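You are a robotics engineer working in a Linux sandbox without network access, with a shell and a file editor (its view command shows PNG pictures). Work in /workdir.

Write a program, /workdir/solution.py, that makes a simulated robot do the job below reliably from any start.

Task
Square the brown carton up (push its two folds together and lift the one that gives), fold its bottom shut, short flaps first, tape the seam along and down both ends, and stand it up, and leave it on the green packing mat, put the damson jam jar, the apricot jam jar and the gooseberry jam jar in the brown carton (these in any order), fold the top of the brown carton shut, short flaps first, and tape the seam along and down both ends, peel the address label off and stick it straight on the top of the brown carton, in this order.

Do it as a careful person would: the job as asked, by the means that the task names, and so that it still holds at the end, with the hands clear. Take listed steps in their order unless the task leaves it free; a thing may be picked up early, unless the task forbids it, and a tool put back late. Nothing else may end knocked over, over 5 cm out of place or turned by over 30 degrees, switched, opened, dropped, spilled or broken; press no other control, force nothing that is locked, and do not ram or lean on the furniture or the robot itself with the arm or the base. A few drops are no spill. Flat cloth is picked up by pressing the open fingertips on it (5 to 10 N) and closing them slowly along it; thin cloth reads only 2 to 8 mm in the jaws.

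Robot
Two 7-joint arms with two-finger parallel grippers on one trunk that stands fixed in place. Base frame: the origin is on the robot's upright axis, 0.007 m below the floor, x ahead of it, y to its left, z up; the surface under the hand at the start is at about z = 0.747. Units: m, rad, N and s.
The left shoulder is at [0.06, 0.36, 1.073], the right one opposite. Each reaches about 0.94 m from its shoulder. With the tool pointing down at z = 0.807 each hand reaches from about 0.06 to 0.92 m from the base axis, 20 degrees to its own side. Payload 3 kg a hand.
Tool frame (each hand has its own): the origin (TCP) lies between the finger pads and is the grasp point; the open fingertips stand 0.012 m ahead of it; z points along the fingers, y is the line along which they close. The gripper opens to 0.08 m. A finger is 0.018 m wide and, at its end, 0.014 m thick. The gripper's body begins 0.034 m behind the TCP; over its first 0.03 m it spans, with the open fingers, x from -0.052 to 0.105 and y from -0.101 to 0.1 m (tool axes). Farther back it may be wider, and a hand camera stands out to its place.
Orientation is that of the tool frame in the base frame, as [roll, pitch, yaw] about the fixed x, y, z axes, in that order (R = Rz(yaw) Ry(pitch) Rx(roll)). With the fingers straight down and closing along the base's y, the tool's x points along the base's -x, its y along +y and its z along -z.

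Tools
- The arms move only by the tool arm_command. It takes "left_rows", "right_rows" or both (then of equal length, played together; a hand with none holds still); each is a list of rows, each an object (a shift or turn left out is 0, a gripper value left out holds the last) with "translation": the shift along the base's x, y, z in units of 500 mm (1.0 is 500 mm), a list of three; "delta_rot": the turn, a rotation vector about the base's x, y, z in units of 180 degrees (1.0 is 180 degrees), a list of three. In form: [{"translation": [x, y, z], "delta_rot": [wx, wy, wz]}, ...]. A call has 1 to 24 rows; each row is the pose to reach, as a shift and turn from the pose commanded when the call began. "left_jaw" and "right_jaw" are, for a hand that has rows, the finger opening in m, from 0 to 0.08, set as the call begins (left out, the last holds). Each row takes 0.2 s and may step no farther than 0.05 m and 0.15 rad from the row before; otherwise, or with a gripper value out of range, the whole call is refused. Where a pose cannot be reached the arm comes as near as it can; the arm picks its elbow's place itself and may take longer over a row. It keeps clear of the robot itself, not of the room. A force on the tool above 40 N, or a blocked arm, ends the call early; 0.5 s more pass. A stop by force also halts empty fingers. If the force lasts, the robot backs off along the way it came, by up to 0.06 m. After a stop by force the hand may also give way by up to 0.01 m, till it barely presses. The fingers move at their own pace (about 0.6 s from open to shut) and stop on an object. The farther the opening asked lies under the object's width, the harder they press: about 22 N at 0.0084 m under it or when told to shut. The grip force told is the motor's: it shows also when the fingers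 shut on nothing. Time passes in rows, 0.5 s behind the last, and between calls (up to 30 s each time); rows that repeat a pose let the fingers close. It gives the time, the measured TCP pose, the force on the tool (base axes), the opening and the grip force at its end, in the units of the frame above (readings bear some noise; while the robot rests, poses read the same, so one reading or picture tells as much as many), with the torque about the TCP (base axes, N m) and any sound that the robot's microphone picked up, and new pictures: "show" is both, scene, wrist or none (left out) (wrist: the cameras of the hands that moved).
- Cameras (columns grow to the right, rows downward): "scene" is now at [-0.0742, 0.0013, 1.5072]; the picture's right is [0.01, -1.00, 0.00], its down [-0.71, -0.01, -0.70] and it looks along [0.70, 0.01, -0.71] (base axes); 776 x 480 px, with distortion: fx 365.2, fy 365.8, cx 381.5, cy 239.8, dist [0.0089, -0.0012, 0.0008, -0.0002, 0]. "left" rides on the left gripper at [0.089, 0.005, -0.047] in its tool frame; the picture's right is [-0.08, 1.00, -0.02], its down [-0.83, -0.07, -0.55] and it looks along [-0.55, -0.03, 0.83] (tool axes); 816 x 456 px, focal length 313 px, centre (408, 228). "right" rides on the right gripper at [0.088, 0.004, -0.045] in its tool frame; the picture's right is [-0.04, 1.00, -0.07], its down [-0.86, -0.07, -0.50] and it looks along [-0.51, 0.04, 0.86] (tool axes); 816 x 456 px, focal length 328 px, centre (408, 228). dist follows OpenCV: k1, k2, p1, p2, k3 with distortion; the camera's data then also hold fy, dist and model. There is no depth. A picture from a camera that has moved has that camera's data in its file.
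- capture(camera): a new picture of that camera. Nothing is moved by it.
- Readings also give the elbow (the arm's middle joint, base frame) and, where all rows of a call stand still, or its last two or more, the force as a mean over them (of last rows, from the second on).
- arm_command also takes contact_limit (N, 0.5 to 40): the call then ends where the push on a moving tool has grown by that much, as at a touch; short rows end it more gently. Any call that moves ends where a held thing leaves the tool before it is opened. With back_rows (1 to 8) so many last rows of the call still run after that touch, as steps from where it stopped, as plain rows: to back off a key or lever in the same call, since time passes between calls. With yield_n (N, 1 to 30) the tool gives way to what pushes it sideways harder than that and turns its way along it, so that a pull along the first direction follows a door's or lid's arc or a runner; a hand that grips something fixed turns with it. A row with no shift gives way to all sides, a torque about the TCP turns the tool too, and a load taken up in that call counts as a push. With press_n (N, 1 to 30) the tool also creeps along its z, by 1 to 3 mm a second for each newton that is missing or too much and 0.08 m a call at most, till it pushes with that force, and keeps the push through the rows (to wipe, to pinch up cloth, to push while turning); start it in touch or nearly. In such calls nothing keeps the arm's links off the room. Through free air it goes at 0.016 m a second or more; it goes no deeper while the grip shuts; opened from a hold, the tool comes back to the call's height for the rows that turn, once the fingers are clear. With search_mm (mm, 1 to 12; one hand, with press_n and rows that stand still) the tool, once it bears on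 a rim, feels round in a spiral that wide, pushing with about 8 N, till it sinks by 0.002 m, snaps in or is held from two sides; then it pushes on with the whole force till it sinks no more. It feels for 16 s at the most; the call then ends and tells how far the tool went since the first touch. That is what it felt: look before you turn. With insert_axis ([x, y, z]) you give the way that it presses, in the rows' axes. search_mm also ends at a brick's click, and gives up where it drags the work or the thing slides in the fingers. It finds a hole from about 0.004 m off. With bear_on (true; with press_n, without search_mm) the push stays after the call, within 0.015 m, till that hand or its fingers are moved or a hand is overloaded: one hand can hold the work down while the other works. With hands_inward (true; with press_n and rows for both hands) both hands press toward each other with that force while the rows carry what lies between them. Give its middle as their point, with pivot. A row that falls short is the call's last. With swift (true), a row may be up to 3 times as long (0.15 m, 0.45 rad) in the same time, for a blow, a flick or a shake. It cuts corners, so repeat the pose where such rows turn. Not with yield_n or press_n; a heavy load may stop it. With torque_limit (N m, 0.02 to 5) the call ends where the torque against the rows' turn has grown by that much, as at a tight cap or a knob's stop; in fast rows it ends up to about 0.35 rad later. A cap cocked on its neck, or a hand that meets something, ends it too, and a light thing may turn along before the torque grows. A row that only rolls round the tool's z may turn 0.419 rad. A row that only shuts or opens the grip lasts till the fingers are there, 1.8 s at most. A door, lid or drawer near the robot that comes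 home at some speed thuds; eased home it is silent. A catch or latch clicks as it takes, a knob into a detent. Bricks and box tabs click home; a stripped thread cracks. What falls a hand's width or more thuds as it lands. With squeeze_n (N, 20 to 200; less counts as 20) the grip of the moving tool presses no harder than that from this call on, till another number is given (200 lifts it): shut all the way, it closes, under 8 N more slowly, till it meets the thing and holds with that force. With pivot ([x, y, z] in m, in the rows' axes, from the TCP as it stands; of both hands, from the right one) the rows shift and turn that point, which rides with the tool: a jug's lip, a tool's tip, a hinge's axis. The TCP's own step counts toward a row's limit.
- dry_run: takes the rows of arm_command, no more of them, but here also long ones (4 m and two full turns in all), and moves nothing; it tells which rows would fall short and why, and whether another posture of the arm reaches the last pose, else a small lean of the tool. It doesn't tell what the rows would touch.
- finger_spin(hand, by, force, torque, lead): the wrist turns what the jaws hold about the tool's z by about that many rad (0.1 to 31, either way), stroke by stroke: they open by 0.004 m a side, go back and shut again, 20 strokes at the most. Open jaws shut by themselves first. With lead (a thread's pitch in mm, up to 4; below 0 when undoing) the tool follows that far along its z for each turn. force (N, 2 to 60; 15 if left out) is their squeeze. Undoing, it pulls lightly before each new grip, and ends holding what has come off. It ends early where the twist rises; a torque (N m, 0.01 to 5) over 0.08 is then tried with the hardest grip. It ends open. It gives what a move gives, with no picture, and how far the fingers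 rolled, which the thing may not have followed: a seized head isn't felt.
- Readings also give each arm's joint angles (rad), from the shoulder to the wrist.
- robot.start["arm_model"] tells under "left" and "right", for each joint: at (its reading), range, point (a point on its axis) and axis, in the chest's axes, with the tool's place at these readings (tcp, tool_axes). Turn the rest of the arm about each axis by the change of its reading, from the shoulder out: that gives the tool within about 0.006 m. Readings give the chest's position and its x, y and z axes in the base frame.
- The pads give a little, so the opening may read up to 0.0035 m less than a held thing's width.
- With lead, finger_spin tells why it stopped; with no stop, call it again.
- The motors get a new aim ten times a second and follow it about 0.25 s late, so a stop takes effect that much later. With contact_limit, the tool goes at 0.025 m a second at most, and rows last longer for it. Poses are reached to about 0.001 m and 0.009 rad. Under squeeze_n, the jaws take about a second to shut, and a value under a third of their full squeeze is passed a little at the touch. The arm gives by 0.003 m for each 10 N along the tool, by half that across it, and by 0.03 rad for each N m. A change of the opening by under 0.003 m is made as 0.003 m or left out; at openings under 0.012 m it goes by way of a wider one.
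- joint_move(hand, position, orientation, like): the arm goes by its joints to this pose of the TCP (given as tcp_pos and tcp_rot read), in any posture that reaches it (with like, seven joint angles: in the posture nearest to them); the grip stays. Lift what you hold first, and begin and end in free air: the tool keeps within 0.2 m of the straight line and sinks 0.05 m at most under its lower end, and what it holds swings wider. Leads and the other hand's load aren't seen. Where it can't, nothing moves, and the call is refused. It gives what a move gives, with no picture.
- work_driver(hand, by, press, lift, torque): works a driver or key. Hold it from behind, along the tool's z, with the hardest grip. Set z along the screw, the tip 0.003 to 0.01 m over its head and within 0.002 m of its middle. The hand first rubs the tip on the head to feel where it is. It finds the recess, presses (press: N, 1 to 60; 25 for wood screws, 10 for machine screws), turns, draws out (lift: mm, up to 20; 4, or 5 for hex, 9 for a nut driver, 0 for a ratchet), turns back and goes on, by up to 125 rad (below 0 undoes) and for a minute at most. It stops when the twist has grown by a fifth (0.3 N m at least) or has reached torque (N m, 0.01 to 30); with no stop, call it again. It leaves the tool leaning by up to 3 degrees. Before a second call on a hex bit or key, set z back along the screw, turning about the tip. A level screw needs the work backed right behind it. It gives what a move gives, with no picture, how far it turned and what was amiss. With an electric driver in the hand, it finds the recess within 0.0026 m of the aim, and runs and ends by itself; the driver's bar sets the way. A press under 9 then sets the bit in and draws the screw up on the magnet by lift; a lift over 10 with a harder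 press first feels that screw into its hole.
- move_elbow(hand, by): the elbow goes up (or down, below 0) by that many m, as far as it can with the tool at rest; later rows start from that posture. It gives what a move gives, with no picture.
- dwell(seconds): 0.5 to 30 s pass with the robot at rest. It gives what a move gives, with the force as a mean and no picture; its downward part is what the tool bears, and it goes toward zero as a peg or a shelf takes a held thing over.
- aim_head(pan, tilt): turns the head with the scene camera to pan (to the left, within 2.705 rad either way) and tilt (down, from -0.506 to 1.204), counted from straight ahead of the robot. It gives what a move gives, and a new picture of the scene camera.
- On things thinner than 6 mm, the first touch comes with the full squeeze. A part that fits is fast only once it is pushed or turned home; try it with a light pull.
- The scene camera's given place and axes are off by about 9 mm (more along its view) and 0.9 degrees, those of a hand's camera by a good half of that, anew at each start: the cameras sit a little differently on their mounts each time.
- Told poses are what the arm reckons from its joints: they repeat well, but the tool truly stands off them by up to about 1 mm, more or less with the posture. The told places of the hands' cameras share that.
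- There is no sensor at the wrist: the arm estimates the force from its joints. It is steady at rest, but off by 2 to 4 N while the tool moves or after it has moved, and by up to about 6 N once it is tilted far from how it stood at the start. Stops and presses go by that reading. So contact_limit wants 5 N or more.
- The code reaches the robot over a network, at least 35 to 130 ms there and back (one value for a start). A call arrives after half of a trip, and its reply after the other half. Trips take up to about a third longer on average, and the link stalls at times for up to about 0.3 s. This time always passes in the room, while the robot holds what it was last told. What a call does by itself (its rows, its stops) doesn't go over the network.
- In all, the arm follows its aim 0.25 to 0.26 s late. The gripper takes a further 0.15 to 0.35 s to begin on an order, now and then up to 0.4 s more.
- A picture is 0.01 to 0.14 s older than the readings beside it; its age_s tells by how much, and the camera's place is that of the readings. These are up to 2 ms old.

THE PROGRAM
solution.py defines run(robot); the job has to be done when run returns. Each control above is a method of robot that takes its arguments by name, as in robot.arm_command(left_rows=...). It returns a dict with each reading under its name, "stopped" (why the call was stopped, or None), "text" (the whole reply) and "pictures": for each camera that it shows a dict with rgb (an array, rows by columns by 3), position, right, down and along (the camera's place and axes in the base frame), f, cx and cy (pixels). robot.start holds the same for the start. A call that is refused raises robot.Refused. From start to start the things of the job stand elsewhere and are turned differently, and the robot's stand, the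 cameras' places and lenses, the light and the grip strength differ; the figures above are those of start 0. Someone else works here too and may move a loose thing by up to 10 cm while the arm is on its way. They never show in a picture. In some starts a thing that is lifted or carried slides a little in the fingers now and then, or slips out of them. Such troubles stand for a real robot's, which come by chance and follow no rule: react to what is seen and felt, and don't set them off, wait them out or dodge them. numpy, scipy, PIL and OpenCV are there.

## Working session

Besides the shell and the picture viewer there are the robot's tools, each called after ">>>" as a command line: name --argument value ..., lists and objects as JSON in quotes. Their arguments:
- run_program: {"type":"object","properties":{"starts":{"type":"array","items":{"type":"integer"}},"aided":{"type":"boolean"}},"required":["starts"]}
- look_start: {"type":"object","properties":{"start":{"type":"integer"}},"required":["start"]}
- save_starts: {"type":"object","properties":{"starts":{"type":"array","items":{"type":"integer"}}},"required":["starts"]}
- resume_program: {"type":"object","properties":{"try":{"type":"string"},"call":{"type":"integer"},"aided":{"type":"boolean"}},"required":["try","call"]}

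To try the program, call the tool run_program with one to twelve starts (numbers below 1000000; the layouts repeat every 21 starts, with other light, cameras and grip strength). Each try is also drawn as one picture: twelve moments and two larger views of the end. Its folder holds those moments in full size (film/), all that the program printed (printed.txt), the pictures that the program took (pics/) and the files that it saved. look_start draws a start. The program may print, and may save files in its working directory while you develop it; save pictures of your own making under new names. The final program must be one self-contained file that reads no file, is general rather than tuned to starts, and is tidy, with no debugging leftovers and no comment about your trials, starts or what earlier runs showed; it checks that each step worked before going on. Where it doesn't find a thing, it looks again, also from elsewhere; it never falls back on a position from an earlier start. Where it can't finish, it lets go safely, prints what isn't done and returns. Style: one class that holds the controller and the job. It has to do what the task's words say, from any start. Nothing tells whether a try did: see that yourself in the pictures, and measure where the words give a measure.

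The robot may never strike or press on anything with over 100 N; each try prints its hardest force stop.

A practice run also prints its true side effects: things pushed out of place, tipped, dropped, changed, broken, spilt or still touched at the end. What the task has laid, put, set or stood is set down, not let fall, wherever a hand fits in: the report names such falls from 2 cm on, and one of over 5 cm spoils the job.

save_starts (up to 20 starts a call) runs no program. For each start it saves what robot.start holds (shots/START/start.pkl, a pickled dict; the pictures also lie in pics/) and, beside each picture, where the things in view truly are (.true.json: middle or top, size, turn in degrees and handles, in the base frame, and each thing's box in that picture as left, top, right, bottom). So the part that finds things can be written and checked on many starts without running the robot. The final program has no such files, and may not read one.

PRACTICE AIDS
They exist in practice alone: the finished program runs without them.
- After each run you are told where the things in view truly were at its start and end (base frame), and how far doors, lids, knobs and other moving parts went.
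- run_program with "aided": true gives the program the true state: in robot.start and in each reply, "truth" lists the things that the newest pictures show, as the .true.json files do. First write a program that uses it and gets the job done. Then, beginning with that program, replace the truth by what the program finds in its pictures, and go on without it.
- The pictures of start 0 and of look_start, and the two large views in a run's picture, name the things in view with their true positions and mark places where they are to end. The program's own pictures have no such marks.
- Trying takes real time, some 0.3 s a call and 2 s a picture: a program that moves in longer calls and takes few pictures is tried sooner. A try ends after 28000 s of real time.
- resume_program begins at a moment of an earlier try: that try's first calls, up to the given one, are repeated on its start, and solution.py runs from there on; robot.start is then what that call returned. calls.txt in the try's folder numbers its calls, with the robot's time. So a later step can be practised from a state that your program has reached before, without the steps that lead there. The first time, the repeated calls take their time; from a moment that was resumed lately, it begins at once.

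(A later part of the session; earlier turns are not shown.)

```bash
cd /workdir && ls dev runs | head -150
```

```text
dev:
e1.py
e2.py
e3.py
e4.py
e5.py
e6.py
e7.py
e8.py
e9.py
go.sh
hist.py
kin2.py
lay.py
lib0.py
lib1.py
mont.py
off.py
prim.py
see.sh
vt.py

runs:
003_start4
004_start11
005_start23
006_start21
007_start21
008_start21
009_start21
010_start21
011_start21
012_start21
013_start21
014_start21
015_start21
016_start21
017_start21
018_start21
019_start0
020_start0
021_start0
022_start0
023_start0
024_start0
025_start0
026_start0
027_start0
028_start0
029_start0
030_start0
031_start0
032_start0
033_start0
034_start0
035_start0
036_start0
037_start0
038_start0
039_start0
040_start0
041_start0
042_start0
043_start0
044_start0
045_start0
046_start14
046_start4
047_start42
047_start43
047_start44
047_start45
047_start46
047_start47
047_start48
047_start49
047_start50
047_start51
047_start52
048_start53
048_start54
048_start55
048_start56
048_start57
048_start58
048_start59
048_start60
048_start61
048_start62
```

```bash
cd /workdir && cat dev/lib1.py
```

```text
import numpy as np, cv2, json, pickle
from scipy.spatial.transform import Rotation as Rot
np.set_printoptions(precision=4, suppress=True, linewidth=200)
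def unit(v):
    v=np.asarray(v,float); return v/np.linalg.norm(v)
def rv(axis,a): return Rot.from_rotvec(unit(axis)*a).as_matrix()
def frame(z,y=None,x=None):
    z=unit(z)
    if y is not None:
        y=np.asarray(y,float); y=unit(y-z*(y@z)); x=np.cross(y,z)
    else:
        x=np.asarray(x,float); x=unit(x-z*(x@z)); y=np.cross(z,x)
    return np.column_stack([x,y,z])
X,Y,Z=np.eye(3)
D=np.pi/180
def down(yaw): return frame(-Z,y=[-np.sin(yaw),np.cos(yaw),0])
def V(*a): return np.array(a,float)
def tip(pt,R,off): return (pt-R@V(*off),R)
LO=V(-2.86,-1.728,-2.86,0.105,-2.86,-0.576,-3.648); HI=V(2.86,1.728,2.86,3.037,2.86,3.124,2.077)
def sang(a,b,n): return np.arctan2((np.cross(a,b)*n).sum(-1),(a*b).sum(-1))
def postures(h,p,R,n=230):
    m=V(1,-1 if h=='left' else 1,1); p=p*m; x=R[:,0]*m; z=R[:,2]*m; y=np.cross(z,x)
    S=V(0.06,-0.36,1.073); q7=np.tile(np.linspace(LO[6],HI[6],n),2); br=np.repeat([1,-1],n)
    x6=-np.outer(np.cos(q7),x)+np.outer(np.sin(q7),y); n6=np.cross(x6,z)
    W=p-0.207*z-0.088*x6; d=W-S
    with np.errstate(invalid='ignore'):
        q4=0.467+np.arccos(((d*d).sum(1)-0.3266**2-0.3928**2)/(2*0.3266*0.3928))
        df=0.384+0.316*np.cos(q4)+0.0825*np.sin(q4); dp=-0.0825-0.316*np.sin(q4)+0.0825*np.cos(q4)
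        a,b=d@z,(d*x6).sum(1); q6=(np.arctan2(b,a)+br*np.arccos(df/np.hypot(a,b))+np.pi)%(2*np.pi)-np.pi
        f=np.outer(np.cos(q6),z)+x6*np.sin(q6)[:,None]; fp=(d-f*df[:,None])/dp[:,None]; n4=np.cross(f,fp)
        g=f*np.cos(q4)[:,None]-fp*np.sin(q4)[:,None]
        s=np.sign(np.cross(Z,g)[:,0]*n4[:,0]+np.cross(Z,g)[:,1]*n4[:,1])
        q1=np.arctan2(s*g[:,1],s*g[:,0]); q2=s*np.arccos(g[:,2])
        q=np.column_stack([q1,q2,sang(np.column_stack([-np.sin(q1),np.cos(q1),0*q1]),n4,g),q4,sang(n4,n6,f),q6,q7])
        mg=np.minimum(q-LO,HI-q).min(1); ok=mg>0
    E=W-0.384*f+0.0825*fp
    return dict(q=q[ok],mg=mg[ok],E=(E*m)[ok],W=(W*m)[ok],f=(f*m)[ok],n6=(n6*m)[ok],n4=(n4*m)[ok])
def bestq(h,p,R,near=None):
    P=postures(h,p,R)
    if not len(P['q']): return None
    sc=P['E'][:,2]+0.5*np.minimum(P['mg'],0.5)-0.03*abs(P['q'][:,4])
    if near is not None: sc=sc-0.3*np.linalg.norm(P['q']-near,axis=1)**2
    i=sc.argmax(); return {k:v[i] for k,v in P.items()}
def spheres(p,R,b,jaw=0.04):
    x,y,z=R.T; O7=p-0.207*z; W,f,n6=b['W'],b['f'],b['n6']
    S=[(b['E'],0.09)]+[(W-t*f,0.06) for t in(0.38,0.3,0.22)]+[(W-t*f+0.085*n6,0.05) for t in(0,0.06,0.12)]+[(W,0.055),(O7,0.052),(O7+0.06*z,0.047)]
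    S+=[(p+R@V(0,t,-0.066),0.036) for t in(-0.07,-0.035,0,0.035,0.07)]+[(p+R@V(0.085,t,-0.06),0.024) for t in(-0.02,0.02)]
    S+=[(p+R@V(0,t*(jaw/2+0.008),zz),0.011) for t in(-1,1) for zz in(0.002,-0.02)]
    return np.array([s[0] for s in S]),np.array([s[1] for s in S])
def chk(h,poses,zt=0.747,tag=''):
    near=None;out=[]
    for p,R in poses:
        b=bestq(h,p,R,near)
        if b is None: print(tag,'  NONE',p); out.append(None); continue
        near=b['q']; C,r=spheres(p,R,b); low=C[:,2]-r-zt
        print(tag,' q',b['q'].round(2),'mg %.2f Ez %.2f armlow %.3f handlow %.3f'%(b['mg'],b['E'][2],low[:10].min(),low[10:17].min()),'W',b['W'].round(2))
        out.append((C,r))
    return out
def gap(A,B): return (np.linalg.norm(A[0][:,None]-B[0][None],axis=2)-A[1][:,None]-B[1][None]).min()
LOG=open('log.txt','w')
def log(*a): print(*a,file=LOG,flush=True)
class Base:
    def __init__(s,robot,model=None):
        s.r=robot; s.last=robot.start
        if 'left_tcp_pos' not in s.last: s.last=robot.dwell(seconds=0.5)
        s.cmd={h:s.meas(h) for h in('left','right')}
        s.T={}; s.fresh=set(); s.n=0; s.mounts={}; s.hist=[]
        s.take(robot.start); s.n=0
    def take(s,o):
        s.n+=1
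        if 'left_tcp_pos' in o: s.last=o
        tr=o.get('truth')
        if tr:
            for t in tr: s.T[t['name']]=t; s.fresh.add(t['name'])
        for h,pic in o.get('pictures',{}).items():
            if h!='scene' and h not in s.mounts:
                p0,R0=s.meas(h); C=R0.T@np.column_stack([pic['right'],pic['down'],pic['along']])
                s.mounts[h]=(R0.T@(pic['position']-p0),Rot.from_matrix(C).as_matrix())
        with open('hist.pkl','ab') as f: pickle.dump({k:v for k,v in o.items() if k!='pictures'},f)
        return o
    def meas(s,h):
        return np.array(s.last[h+'_tcp_pos']),Rot.from_euler('xyz',s.last[h+'_tcp_rot']).as_matrix()
    def move(s,left=None,right=None,step=0.04,turn=0.13,**kw):
        return s.via(left=[left] if left else None,right=[right] if right else None,step=step,turn=turn,**kw)
    def via(s,left=None,right=None,step=0.04,turn=0.13,**kw):
        goals={h:[s.cmd[h]]+list(g) for h,g in(('left',left),('right',right)) if g is not None}
        paths={h:[] for h in goals}
        for i in range(1,len(next(iter(goals.values())))):
            n=1
            for h,g in goals.items():
                n=max(n,int(np.ceil(np.linalg.norm(g[i][0]-g[i-1][0])/step)),int(np.ceil(Rot.from_matrix(g[i][1]@g[i-1][1].T).magnitude()/turn)))
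            for h,g in goals.items():
                (p0,R0),(p,R)=g[i-1],g[i]; w=Rot.from_matrix(R@R0.T).as_rotvec()
                paths[h]+=[(p0+(np.asarray(p)-p0)*k/n,Rot.from_rotvec(w*k/n).as_matrix()@R0) for k in range(1,n+1)]
        return s.play(paths,**kw)
    def play(s,paths,**kw):
        n=len(next(iter(paths.values())))
        for i in range(0,n,24):
            a={}
            for h,P in paths.items():
                p0,R0=s.cmd[h]
                a[h+'_rows']=[dict(translation=list(map(float,(p-p0)/0.5)),delta_rot=list(map(float,Rot.from_matrix(R@R0.T).as_rotvec()/np.pi))) for p,R in P[i:i+24]]
            s.fresh=set()
            o=s.take(s.r.arm_command(**a,**kw))
            if not kw.get('show'): s.fresh=set()
            for h,P in paths.items(): s.cmd[h]=P[i:i+24][-1]
            ex=s.extra(o)
            if ex: log('  !',s.n,*ex)
            if o['stopped'] or 'out of reach' in o['text']:
                for h in (('left','right') if 'passed its limit' in o['text'] else paths): s.cmd[h]=s.meas(h)
                break
        return o
    def extra(s,o): return [l for l in o['text'].split('\n') if not l.startswith(('t:','left_','right_','chest','head pan','stops so far')) and 'joints allow' not in l and 'as was asked' not in l]
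    def jm(s,h,p,R,like=None):
        b=bestq(h,p,R); q=like if like is not None else None if b is None else b['q']
        kw={} if q is None else dict(like=list(map(float,q)))
        o=s.take(s.r.joint_move(hand=h,position=list(map(float,p)),orientation=list(map(float,Rot.from_matrix(R).as_euler('xyz'))),**kw))
        log('  jm',h,None if q is None else np.round(q,2),np.round(o[h+'_joint angles'],2),*s.extra(o))
        s.cmd[h]=(np.array(p),R); return o
    def cap(s,*cs):
        for c in cs: o=s.take(s.r.capture(camera=c))
        return o
    def campose(s,h,pos,tgt,up):
        if h not in s.mounts: s.cap(h)
        c,C=s.mounts[h]
        W=frame(np.array(tgt)-np.array(pos),y=-np.array(up,float))
        R=W@C.T
        return np.array(pos)-R@c,R
    def hold(s,h,n=3,**kw): return s.play({h:[s.cmd[h]]*n},**kw)
    def jaw(s,h,w,n=1,**kw): return s.play({h:[s.cmd[h]]*n},**{h+'_jaw':w},**kw)
    def by(s,h,d,**kw): return s.move(**{h:(s.cmd[h][0]+d,s.cmd[h][1])},**kw)
    def rep(s,h,tag=''):
        o=s.last; p,R=s.meas(h)
        log(s.n,tag,h[0],p.round(3),'e',((p-s.cmd[h][0])*1000).round(1),'F',o[h+'_wrist_force'],'w',o[h+'_grip_width'],o[h+'_gripper_force'],'q',np.round(o[h+'_joint angles'],1))
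    def tr(s,*names):
        for n in names:
            for k,t in s.T.items():
                if n in k: log('   T','' if k in s.fresh else 'OLD',{a:b for a,b in t.items() if a not in('box','moves','shut_open','size')})
    def ang(s,tag=''):
        log(s.n,tag,'A',' '.join('%s=%g'%(''.join(w[0] for w in k.replace('brown carton ','').replace(' flap','').split()),t['now']) for k,t in sorted(s.T.items()) if 'now' in t and k in s.fresh))
```

```bash
cd /workdir && cat dev/prim.py
```

```text
SG={'left':1,'right':-1}
def flat(v): return unit(V(v[0],v[1],0))
def hd(a): return V(np.cos(a),np.sin(a),0)
def wrap(a): return (a+np.pi)%(2*np.pi)-np.pi
class Fail(Exception): pass
def pivots(th):
    u=V(-np.cos(th),np.sin(th),0); n=V(-np.sin(th),-np.cos(th),0); P={}
    for e,g in(('top',1),('bottom',-1)):
        P['front '+e]=(V(0,-0.0718,0.048*g),-g*X); P['back '+e]=(V(0,-0.0682,0.048*g)+0.14*u,g*X)
        P['right '+e]=(V(-0.1,-0.07,0.0443*g)+0.07*u+0.0018*n,g*u); P['left '+e]=(V(0.1,-0.07,0.0443*g)+0.07*u-0.0018*n,-g*u)
    return P
class Job(Base):
    def box(s,*cams):
        s.fresh=set(); s.cap(*(cams or ('scene',)))
        for n,f in(('left',lambda a:a),('right',lambda a:a),('back',lambda a:180-a)):
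            if 'brown carton %s wall'%n in s.fresh: s.th=f(s.T['brown carton %s wall'%n]['now'])*D
        th=getattr(s,'th',np.pi/2); A=[];B=[]
        for k,(p,ax) in pivots(th).items():
            n='brown carton '+k+' flap'
            if n in s.fresh:
                t=s.T[n]
                for e in(-0.05,0.05): A.append(p+e*ax); B.append(V(*t['pivot'])+e*V(*t['axis']))
        s.ang()
        if len(A)<6: log('   box unseen'); return getattr(s,'c',None),getattr(s,'B',None)
        A=np.array(A);B=np.array(B); R,e=Rot.align_vectors(B-B.mean(0),A-A.mean(0)); R=R.as_matrix()
        o=B.mean(0)-R@A.mean(0); s.O=o+R@V(0,-0.0718,0)
        s.c,s.B=o+R@V(-0.07*np.cos(th),0.07*np.sin(th)-0.07,0),R
        log('   box',s.c,'l',R[:,0].round(2),'a',R[:,2].round(2),'res %.3f'%e)
        return s.c,s.B
    def both(s,f,args,**kw):
        return s.via(left=[f('left',*a) for a in args],right=[f('right',*a) for a in args],**kw)
    def rep2(s,tag=''): s.rep('left',tag); s.rep('right',tag)
    def F(s,h): return V(*s.last[h+'_wrist_force'])
    def rest(s,*hs):
        for h in hs or SG: s.jm(h,V(0.42,SG[h]*0.42,1.08),down(0))
    def survey(s):
        s.rest(); s.box()
        m=s.T['green packing mat']; s.mat=V(*m['top']); s.zt=s.mat[2]; s.ma=hd((m['yaw']+90)*D); s.ml=np.cross(Z,s.ma)
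        if 'red tape gun' not in s.T:
            s.move(right=(s.mat+V(-0.1,-0.35,0.3),down(0))); s.cap('right')
        if 'label feeder' not in s.T: s.cap('left')
        g=s.T['red tape gun']; s.G0=rv(Z,g['yaw']*D); s.ro=V(*g['centre'])+s.G0@V(0.152,-0.05,0)
        f=s.T['label feeder']; s.feeder=V(*f['centre']); s.fR=rv(Z,(f['yaw']+90)*D)
        s.jars={n:V(*t['centre']) for n,t in s.T.items() if n.endswith('jam jar')}
        log('STATE',{k:np.round(getattr(s,k),4).tolist() for k in('mat','zt','ma','ml','G0','ro','feeder','fR')})
    def gun_gap(s,P):
        q=(P-s.ro)@s.G0
        return np.min([np.hypot(q[:,0]-x,q[:,1]-y)-r for x,y,r in[(-0.111,0.063,0.056),(-0.05,0.035,0.04),(-0.01,0.015,0.028)]+[(x,0.034,0.015) for x in np.linspace(-0.29,-0.17,6)]],0)
    def feeder_gap(s,P):
        q=abs((P-s.feeder)@s.fR+V(0.012,0,0))[:,:2]-V(0.072,0.06)
    def park(s):
        cand=np.array([s.mat+s.ma*x+s.ml*y for x in np.arange(-0.17,0.1,0.01) for y in np.arange(-0.64,-0.46,0.01)]); cand=cand[s.gun_gap(cand)>0.085]
        for n in sorted(s.jars,key=lambda n:s.jars[n][1]):
            c=s.jars[n]; to=cand[np.argmin(cand@(s.ma*2+s.ml))]; cand=cand[np.linalg.norm(cand-to,axis=1)>0.078]
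            oth=[v for k,v in s.jars.items() if k!=n]
            def yaw(p):
                def sc(a):
                    f=np.array([p+hd(a+np.pi/2)*e for e in(-0.05,0.05)])
                    return min(0.03,min(np.hypot(*(f-o)[:,:2].T).min() for o in oth)-0.026,s.gun_gap(f).min())-0.004*abs(a+0.3)
                return max(np.arange(-60,121,10)*D,key=sc)
            g=V(c[0],c[1],s.zt+0.056); t=V(to[0],to[1],s.zt+0.0565); R=down(yaw(c)); R2=down(yaw(to))
            s.via(right=[(g+0.1*Z,R),(g,R)],right_jaw=0.08); s.jaw('right',0,squeeze_n=200); s.rep('right',n)
            s.via(right=[(g+0.08*Z,R),(t+0.08*Z,R2),(t+0.01*Z,R2)]); s.move(right=(t,R2),step=0.005); s.rep('right',n); s.jaw('right',0.08); s.by('right',0.1*Z)
            s.jars[n]=to
    def touch(s,h,d,limit=6):
        o=s.by(h,d,step=0.003,contact_limit=limit); return s.meas(h)[0] if o['stopped'] else None
    def station(s):
        body=[(a,l) for a in np.linspace(-0.118,0.118,7) for l in(0.155,-0.29)]+[(a,l) for a in(-0.035,0,0.035) for l in(0.19,0.225,-0.33,-0.36)]
        best=None
        for x in np.arange(-0.15,0.06,0.01):
            for y in np.arange(-0.1,0.13,0.01):
                for yaw in np.arange(-16,17,4)*D:
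                    a=hd(yaw); l=np.cross(Z,a); O=s.mat+s.ma*x+s.ml*y; P=O+np.array(body)@np.array([a,l])
                    g=min(s.feeder_gap(P).min(),s.gun_gap(P).min()+0.015,0.03)
                    sc=g-0.03*abs(yaw)-0.05*abs(x+0.08)-0.02*abs(y-0.05)
                    if best is None or sc>best[0]: best=(sc,g,O,yaw)
        log('station',best); return best[2:]
    def drag(s):
        O,yaw=s.station()
        for i in range(4):
            s.box('scene','right'); a=flat(s.B[:,2]); y0=np.arctan2(a[1],a[0]); dy=wrap(yaw-y0)
            if abs(dy)<4*D and np.linalg.norm((s.O-O)[:2])<0.01: return
            m=s.O-0.06*np.cross(Z,a); m[2]=s.zt; m2=O-0.06*hd(yaw+np.pi/2)
            h0=wrap(2*(y0+dy/2+np.pi/2-1.0))/2+1.0-dy/2
            s.via(right=[(m+0.12*Z,down(h0)),(m+0.035*Z,down(h0))],right_jaw=0.08)
            p=s.touch('right',-0.025*Z); m[2]=m2[2]=p[2]-0.0045; s.move(right=(m,down(h0))); s.rep('right','press')
            n=int(abs(dy)/(35*D)+0.7); way=[(m+(m2-m)*k,down(h0+np.clip(dy,-0.15,0.15)*k*(n<2))) for k in(0.5,1)]; h1=h0+np.clip(dy,-0.15,0.15)*(n<2)
            way+=[(m2+0.025*(hd(2*np.pi*n*k+np.pi)+X),down(h1+(h0+dy-h1)*k)) for k in np.linspace(0,1,12*n+1)[1:]]
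            s.via(right=way,step=0.014); s.rep('right','dragged'); s.by('right',0.22*Z)
    def square(s):
        a=flat(s.B[:,2]); l=np.cross(Z,a); O=V(s.O[0],s.O[1],s.zt); dz={'left':0,'right':0}
        def P(h,y,z,t): return tip(O+l*y+Z*(z+dz[h]),frame(-Z*np.cos(t*D)-SG[h]*l*np.sin(t*D),x=SG[h]*l),(-0.009,0,0.012))
        for h,y,t in(('right',-0.252,4),('left',0.112,8)):
            s.jm(h,*P(h,y,0.15,t)); s.move(**{h:P(h,y,0.012,t),h+'_jaw':0.05},step=0.03)
            p=s.touch(h,-0.025*Z); dz[h]=p[2]-P(h,y,0,t)[0][2]; s.move(**{h:P(h,y,0.001,t)}); log('dz',h,dz[h])
        dz['left']-=0.0015; dz['right']-=0.0005
        s.move(left=P('left',0.107,0.002,8),right=P('right',-0.247,0.009,4)); s.move(left=P('left',0.093,0.002,8),right=P('right',-0.232,0.009,4),step=0.004); s.rep2('pinch')
        def at(h,t):
            k=min(1,t*D/0.6); sh=-0.035*np.clip((t-25)/45,0,1)
            if h=='left': return P(h,0.093+0.006*k+sh+np.interp(t,(68,84,92),(0,0.012,0.024)),0.002+0.005*k,8+10*k)
            return P(h,-0.092-0.007*k-0.14*np.cos(t*D)+sh,0.004+0.14*np.sin(t*D)-0.005*k+np.interp(t,(100,135),(0,0.002)),4)
        for t0,t1 in((2,16),(16,50),(50,92)):
            s.play({h:[at(h,t) for t in np.arange(t0+2,t1+1,2)] for h in SG}); s.rep2('arc'); s.box('right')
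        p,R=s.cmd['left']; s.via(left=[(p+0.01*l,R),(p+0.02*l+0.1*Z,R),(p+0.17*l+0.17*Z,R)])
        s.play(dict(right=[at('right',t) for t in np.arange(94,135,2)])); s.rep('right'); s.box()
        s.by('right',0.03*Z-0.03*l,step=0.006); s.by('right',0.1*Z-0.15*l,step=0.02); s.box()
    def flip(s,c,l,grip,rho,turn,c2,lift,tau=(20,20),jaw=0.07,bite=0.006):
        # c centre, l axis (to the left), grip offset (forward, up) from the centre; rho hands' roll (toward the robot +), turn: + takes the top away
        f=np.cross(l,Z)
        def pose(h,gap,k,cc):
            o=SG[h]*l; Q=rv(l,turn*k*D); t=(tau[0]+k*(tau[1]-tau[0]))*D
            R0=Q@rv(l,-rho*D)@frame(-o,x=Z); R=Q@rv(l,-rho*D)@frame(-o*np.cos(t)-Z*np.sin(t),x=Z)
            e=0.0085*np.sign(t)
            return tip(cc+Q@(f*grip[0]+Z*grip[1])+o*(0.1045+gap)+R0[:,0]*e,R,(e,0,0.0115))
        for h in SG: s.jm(h,*pose(h,0.06,0,c+0.12*Z))
        s.both(pose,[(0.035,0,c)],left_jaw=jaw,right_jaw=jaw); s.rep2('beside'); f0=(s.F('left')-s.F('right'))@l/2
        s.both(pose,[(-bite,0,c)],step=0.006); s.rep2('squeeze')
        ks=np.linspace(0,1,13)
        way=[(-bite,0,c+0.008*Z)]+[(-bite,k,c+(c2-c)*k+Z*(0.008+lift*np.sin(np.pi*k)**0.8)) for k in ks[1:-1]]+[(-bite,1,c2+0.008*Z)]
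        for w in (way[:1],way[1:3],way[3:6],way[6:9],way[9:]):
            o=s.both(pose,w,step=0.008,turn=0.05); fs=(s.F('left')-s.F('right'))@l/2-f0; log('squeeze',fs); s.box()
            if o['stopped'] or fs<4:
                k,cc=w[-1][1:]; s.both(pose,[(0.05,k,cc)],step=0.005); s.both(pose,[(0.08,k,cc+0.1*Z)]); s.box(); return False
        s.both(pose,[(-bite,1,c2)],step=0.004); s.rep2('down')
        s.both(pose,[(0.03,1,c2)],step=0.008); s.both(pose,[(0.06,1,c2+0.12*Z)]); s.box(); return True
    def flip1(s):
        for i in range(3):
            if s.flip(s.c,flat(s.B[:,0]),(0,0.015),40,90,V(0.65,s.mat[1]-0.02,s.zt+0.119),0.04): return
        raise Fail('flip')
    def fold(s,c,e,half,rim,path,tilt=30,jaw=0.08,first=True,step=0.008):
        # both hands push the flaps at +-e; path: (outward of the hinge, above it) of the inner finger's inner tip edge
        def pose(h,o,z):
            out=SG[h]*e
            R=frame(-Z*np.cos(tilt*D)-out*np.sin(tilt*D),y=e)
            return tip(V(c[0],c[1],rim+z)+out*(half+o),R,(0,-SG[h]*jaw/2,0.012))
        if first:
            for h in SG: s.jm(h,*pose(h,path[0][0],0.16))
            s.both(pose,path[:1],left_jaw=jaw,right_jaw=jaw)
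        s.both(pose,path,step=step); s.rep2('fold')
    def state0(s):
        s.mat=V(0.713,-0.044,0.747); s.zt=0.747; s.ma=hd(-5*D); s.ml=np.cross(Z,s.ma); s.G0=rv(Z,-13*D); s.ro=V(0.828,-0.441,0.776)+s.G0@V(0.152,-0.05,0); s.feeder=V(0.818,0.292,0.784); s.fR=rv(Z,5*D)
    def wait(s,t):
        while t>0: s.take(s.r.dwell(seconds=min(t,30))); t-=30
    def swing(s,h,c,e,top,ang,c2,y):
        R=frame(-Z,y=y); g=V(c[0],c[1],top-0.014)+e*0.0718
        s.jm(h,g+0.08*Z,R); s.move(**{h:(g,R),h+'_jaw':0.04},step=0.02); s.jaw(h,0); s.rep(h,'pinch')
        s.via(**{h:[(V(*(c+(c2-c)*k)[:2],g[2])+rv(Z,ang*k)@e*0.0718,rv(Z,ang*k)@R) for k in np.linspace(0,1,9)[1:]]},step=0.015,turn=0.1)
        s.jaw(h,0.04); s.by(h,0.08*Z)
    def fold2(s,c,e,half,rim,path,jaw=0.04,first=True,step=0.008):
        # both fingers on the flap, cameras outward; path: (flap angle, radius, tilt)
        def pose(h,a,r,t,up=0):
            out=SG[h]*e; a*=D; R=frame(-Z*np.cos(t*D)-out*np.sin(t*D),x=out)
            return tip(V(c[0],c[1],rim+up)+out*half+r*(Z*np.cos(a)-out*np.sin(a))+0.0018*(out*np.cos(a)+Z*np.sin(a)),R,(-0.0085,0,0.012))
        if first:
            for h in SG: s.jm(h,*pose(h,*path[0],0.1))
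            s.both(pose,path[:1],left_jaw=jaw,right_jaw=jaw)
        s.both(pose,path,step=step); s.rep2('fold')
    GT=17*D; GP=V(-0.186,0.034,0)
    def ghand(s,p,G): return (p+G@s.GP,G@frame(V(np.sin(s.GT),0,-np.cos(s.GT)),y=Y))
    def gframe(s,d,phi):
        phi=phi*D; gx=-np.cos(phi)*d-np.sin(phi)*Z; gz=np.cross(Z,d); return np.column_stack([gx,np.cross(gz,gx),gz])
    def getgun(s):
        ro=V(s.ro[0],s.ro[1],s.zt+0.029)
        s.jm('right',*s.ghand(ro+0.15*Z,s.G0)); s.move(right=s.ghand(ro+0.02*Z,s.G0),right_jaw=0.05); s.move(right=s.ghand(ro,s.G0),step=0.005); s.rep('right')
        s.jaw('right',0,squeeze_n=200); s.rep('right','gun')
        s.move(right=s.ghand(ro+0.15*Z,s.G0),step=0.02)
    def lhold(s,c,d,top,x,h,tilt=50,az=0):
        o=rv(Z,-az*D)@d
        return tip(V(c[0],c[1],top+h)+d*x,frame(-Z*np.cos(tilt*D)-o*np.sin(tilt*D),x=o),(0.0085,0,0.012))
    def putgun(s):
        ro=V(s.ro[0],s.ro[1],s.zt+0.029)
        s.move(right=s.ghand(ro+0.15*Z,s.G0),step=0.03,turn=0.1); s.move(right=s.ghand(ro+0.02*Z,s.G0),step=0.02); s.move(right=s.ghand(ro,s.G0),step=0.004); s.rep('right','gun down')
        s.jaw('right',0.05); s.move(right=s.ghand(ro+0.15*Z,s.G0),step=0.02)
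    def tumble(s,c,e,half,grip,rho,c2,lift,jaw=0.05,bite=0.006):
        f=np.cross(e,Z)
        def pose(h,gap,k,cc):
            o=SG[h]*e; Q=rv(e,90*k*D)
            return tip(cc+Q@(f*grip[0]+Z*grip[1])+o*(half+gap),Q@rv(e,-rho*D)@frame(-o,x=Z),(0,0,0.0115))
        for h in SG: s.jm(h,*pose(h,0.06,0,c+0.1*Z))
        s.both(pose,[(0.03,0,c)],left_jaw=jaw,right_jaw=jaw); s.rep2('beside')
        s.both(pose,[(-bite,0,c)],step=0.006); s.rep2('squeeze')
        way=[(-bite,k,c+(c2-c)*k+Z*(0.008+lift*np.sin(np.pi*k)**0.9)) for k in np.linspace(0,0.9999,13)]
        s.both(pose,way,step=0.01,turn=0.07); s.rep2('turned')
        s.both(pose,[(-bite,1,c2)],step=0.004); s.rep2('down')
        s.both(pose,[(0.03,1,c2)],step=0.008); s.both(pose,[(0.1,1,c2+0.1*Z)])
    def raise_(s,h,edge,f,height,length,edge2,lean=0):
        # edge: far bottom edge on the table; the upper flap's tip is `length` nearer and `height` up
        e=np.cross(Z,f)
        def pose(k,back=0):
            Q=rv(e,90*k*D); return (edge+(edge2-edge)*k+Q@(Z*height-f*(length-0.014+back)),Q@frame(f,x=SG[h]*e))
        s.jm(h,*pose(0,0.05)); s.move(**{h:pose(0,0.04),h+'_jaw':0.04}); s.move(**{h:pose(0)},step=0.015); s.jaw(h,0); s.rep(h,'pinch'); s.box()
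        for ks in ((0.125,0.25),(0.375,0.5),(0.625,0.75),(0.875,1)):
            s.via(**{h:[pose(k) for k in ks]},step=0.015,turn=0.07); s.rep(h); s.box()
        s.jaw(h,0.04); s.by(h,0.08*Z)
    def flappose(s,h,c,f,kind,a,r,side,tilt,w=0,up=0,edge=0.04):
        # f: seam direction (away); side +1: push the outer face (closing), -1: the inner face
        lat=SG[h]*np.cross(Z,f); R=frame(-Z*np.cos(tilt*D)-lat*np.sin(tilt*D),x=lat); a=a*D
        if kind=='long': out=lat; hinge=c+out*0.0718+0.048*Z; off=(-0.0085*side,0,0.012)
        else: out=-SG[h]*f; hinge=c+out*0.1018+0.0443*Z+lat*w; off=(0.0085,edge*np.sign(R[:,1]@out),0.012)
        return tip(hinge+up*Z+r*(Z*np.cos(a)-out*np.sin(a))+side*0.0018*(out*np.cos(a)+Z*np.sin(a)),R,off)
    def flare(s,c,f):
        L=lambda h,a,r,up=0: s.flappose(h,c,f,'long',a,r,-1,np.interp(a,(-90,0),(5,18)),up=up)
        for h in SG: s.jm(h,*L(h,-30,0.055,0.1))
        s.both(L,[(15,0.055,0.05),(15,0.055)],left_jaw=0.08,right_jaw=0.08)
        s.both(L,[(a,0.05) for a in range(0,-106,-15)],step=0.008); s.rep2('flared'); s.box(); s.wait(5)
        s.both(L,[(-90,0.05,0.03),(-60,0.05,0.1)],step=0.015); s.box()
        S=lambda h,a,r,up=0: s.flappose(h,c,f,'short',a,r,-1,5,0.01,up,-0.04)
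        s.both(S,[(15,0.055,0.08),(15,0.055)])
        s.both(S,[(a,0.05) for a in range(0,-106,-15)],step=0.008); s.rep2('flared'); s.box(); s.wait(5)
        s.both(S,[(-90,0.05,0.03),(-60,0.05,0.1)],step=0.015); s.rest(); s.box()
    def anchor(s,c,f):
        lat=-np.cross(Z,f); t=15*D; R=frame(-Z*np.cos(t)-lat*np.sin(t),x=lat); g=c+f*0.1018+lat*0.03+Z*(0.0443+0.07-0.012)
        s.via(right=[(g+0.04*Z-0.015*f,R),(g-0.005*f,R),(g,R)],right_jaw=0.06,step=0.02); s.jaw('right',0); s.rep('right','anchor')
    def flare_near(s,c,f):
        S=lambda a,r,up=0: s.flappose('left',c,f,'short',a,r,-1,10,0.01,up,-0.04)
        s.via(left=[S(15,0.055,0.06),S(15,0.055)],left_jaw=0.08)
        s.via(left=[S(a,0.05) for a in range(0,-106,-15)],step=0.008); s.rep2('flared'); s.box(); s.wait(5)
        s.via(left=[S(-90,0.05,0.03),S(-60,0.05,0.1)],step=0.015)
    def load(s,c,f,jars):
        e=np.cross(Z,f); R=frame(-Z,y=e)
        for j,(l,w) in zip(jars,((-0.062,0.015),(-0.011,-0.015),(0.04,0.015))):
            g=V(j[0],j[1],s.zt+0.063); t=V(c[0],c[1],g[2]+0.0075)+f*l+e*w; Rj=down(90*D)
            for i in range(3):
                s.via(right=[(g+0.16*Z,Rj),(g,Rj)],right_jaw=0.07); s.jaw('right',0,squeeze_n=200); s.rep('right','jar')
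                if not s.by('right',0.04*Z,step=0.008)['stopped']: break
            s.via(right=[(g+0.16*Z,Rj),(t+0.15*Z,R),(t+0.06*Z,R)]); s.rep('right','over'); s.cap('right')
            s.move(right=(t+0.01*Z,R),step=0.008); s.rep('right','low'); s.box()
            s.move(right=(t,R),step=0.003); s.rep('right','down'); s.jaw('right',0.052); s.rep('right','open'); s.by('right',0.05*Z,step=0.01); s.by('right',0.1*Z); s.box('right'); s.tr('jar')
    def shut_top(s,c,f):
        s.anchor(c,f)
        N=lambda a,r,up=0: s.flappose('left',c,f,'short',a,r,1,20,0.045,up,-0.054)
        s.via(left=[N(-78,0.085,0.1),N(-78,0.085)],left_jaw=0.08)
        s.via(left=[N(*p) for p in((-72,0.06),(-45,0.056),(-20,0.052),(0,0.05),(30,0.046),(60,0.04),(75,0.037),(91,0.035))],step=0.008); s.rep2('near'); s.box()
        F=lambda a,r,up=0: s.flappose('right',c,f,'short',a,r,1,15,0.045,up,0.04)
        s.jaw('right',0.08)
        s.via(right=[F(*p) for p in((0,0.046),(20,0.046),(45,0.05),(70,0.056),(82,0.06),(92,0.06))],step=0.008); s.rep2('far'); s.box()
        s.by('left',0.06*Z,step=0.015); s.box('scene','left')
        for h in SG:
            L=lambda a,r,up=0: s.flappose(h,c,f,'long',a,r,1,np.interp(a,(-70,0),(10,20)),up=up)
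            if h=='right': s.by(h,0.06*Z,step=0.015); s.box()
            s.via(**{h:[L(-78,0.085,0.06),L(-78,0.085)]})
            s.via(**{h:[L(*p) for p in((-72,0.06),(-45,0.056),(-20,0.052),(0,0.05),(30,0.048),(60,0.045),(75,0.045),(90,0.045),(95,0.045))]},step=0.008); s.rep2('long'); s.box()
        s.wait(10)
        s.both(lambda h,a,up: s.flappose(h,c,f,'long',a,0.05,1,20,up=up),[(70,0),(40,0),(0,0.05)],step=0.01); s.box('scene','right'); s.tr('jar')
    def tape(s,c,f,top):
        d=-f; e=np.cross(Z,f); T=V(c[0],c[1],top); s.GP=V(-0.177,0.034,0)
        g=lambda x,h,phi: s.ghand(T+d*x+h*Z,s.gframe(d,phi))
        def roll(tag,*pts,step=0.004):
            o=s.via(right=[g(*p) for p in pts],step=step,turn=0.06); s.rep('right',tag); return o
        s.jm('left',*s.lhold(c,d,top,0.072,0.1,42,28)); s.move(left=s.lhold(c,d,top,0.072,0.045,42,28),left_jaw=0.07,step=0.01)
        s.move(left=s.lhold(c,d,top,0.072,-0.007,42,28),left_jaw=0.044,step=0.006); s.rep('left','hold'); s.box()
        s.via(right=[s.ghand(V(0.85,-0.28,1.0),s.gframe(d,30)),g(-0.135,0.05,85),g(-0.135,-0.06,85)],step=0.02,turn=0.08); s.rep('right','behind')
        roll('on',(-0.106,-0.06,85)); roll('far',(-0.106,-0.005,85),(-0.103,0.004,83),(-0.1,0.008,80)); roll('top',(0.01,0.009,79)); s.box()
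        s.via(left=[s.lhold(c,d,top,0.08,0.04,42,28),s.lhold(c+0.1*e,d,top,0.06,0.05,30,70),s.lhold(c+0.055*e,d,top,-0.04,0.03,25,90)],left_jaw=0.08,step=0.02)
        s.move(left=s.lhold(c+0.05*e,d,top,-0.04,-0.008,25,90),step=0.006); s.rep('left','anchor')
        roll('top',(0.1035,0.009,65)); roll('turn',(0.1035,0.016,65),(0.11,0.016,30),(0.124,0.012,30),(0.124,-0.012,30),step=0.008)
        roll('on',(0.113,-0.012,30)); roll('near',(0.113,-0.06,30)); roll('cut',(0.2,-0.05,30),step=0.01)
        s.by('left',0.1*Z+0.05*e); s.by('right',0.15*Z-0.1*e); s.GP=V(-0.186,0.034,0)
    def lpose(s,p,f,t): return tip(p,frame(f*np.cos(t*D)-Z*np.sin(t*D),x=np.cross(Z,f)),(0,0,0.012))
```

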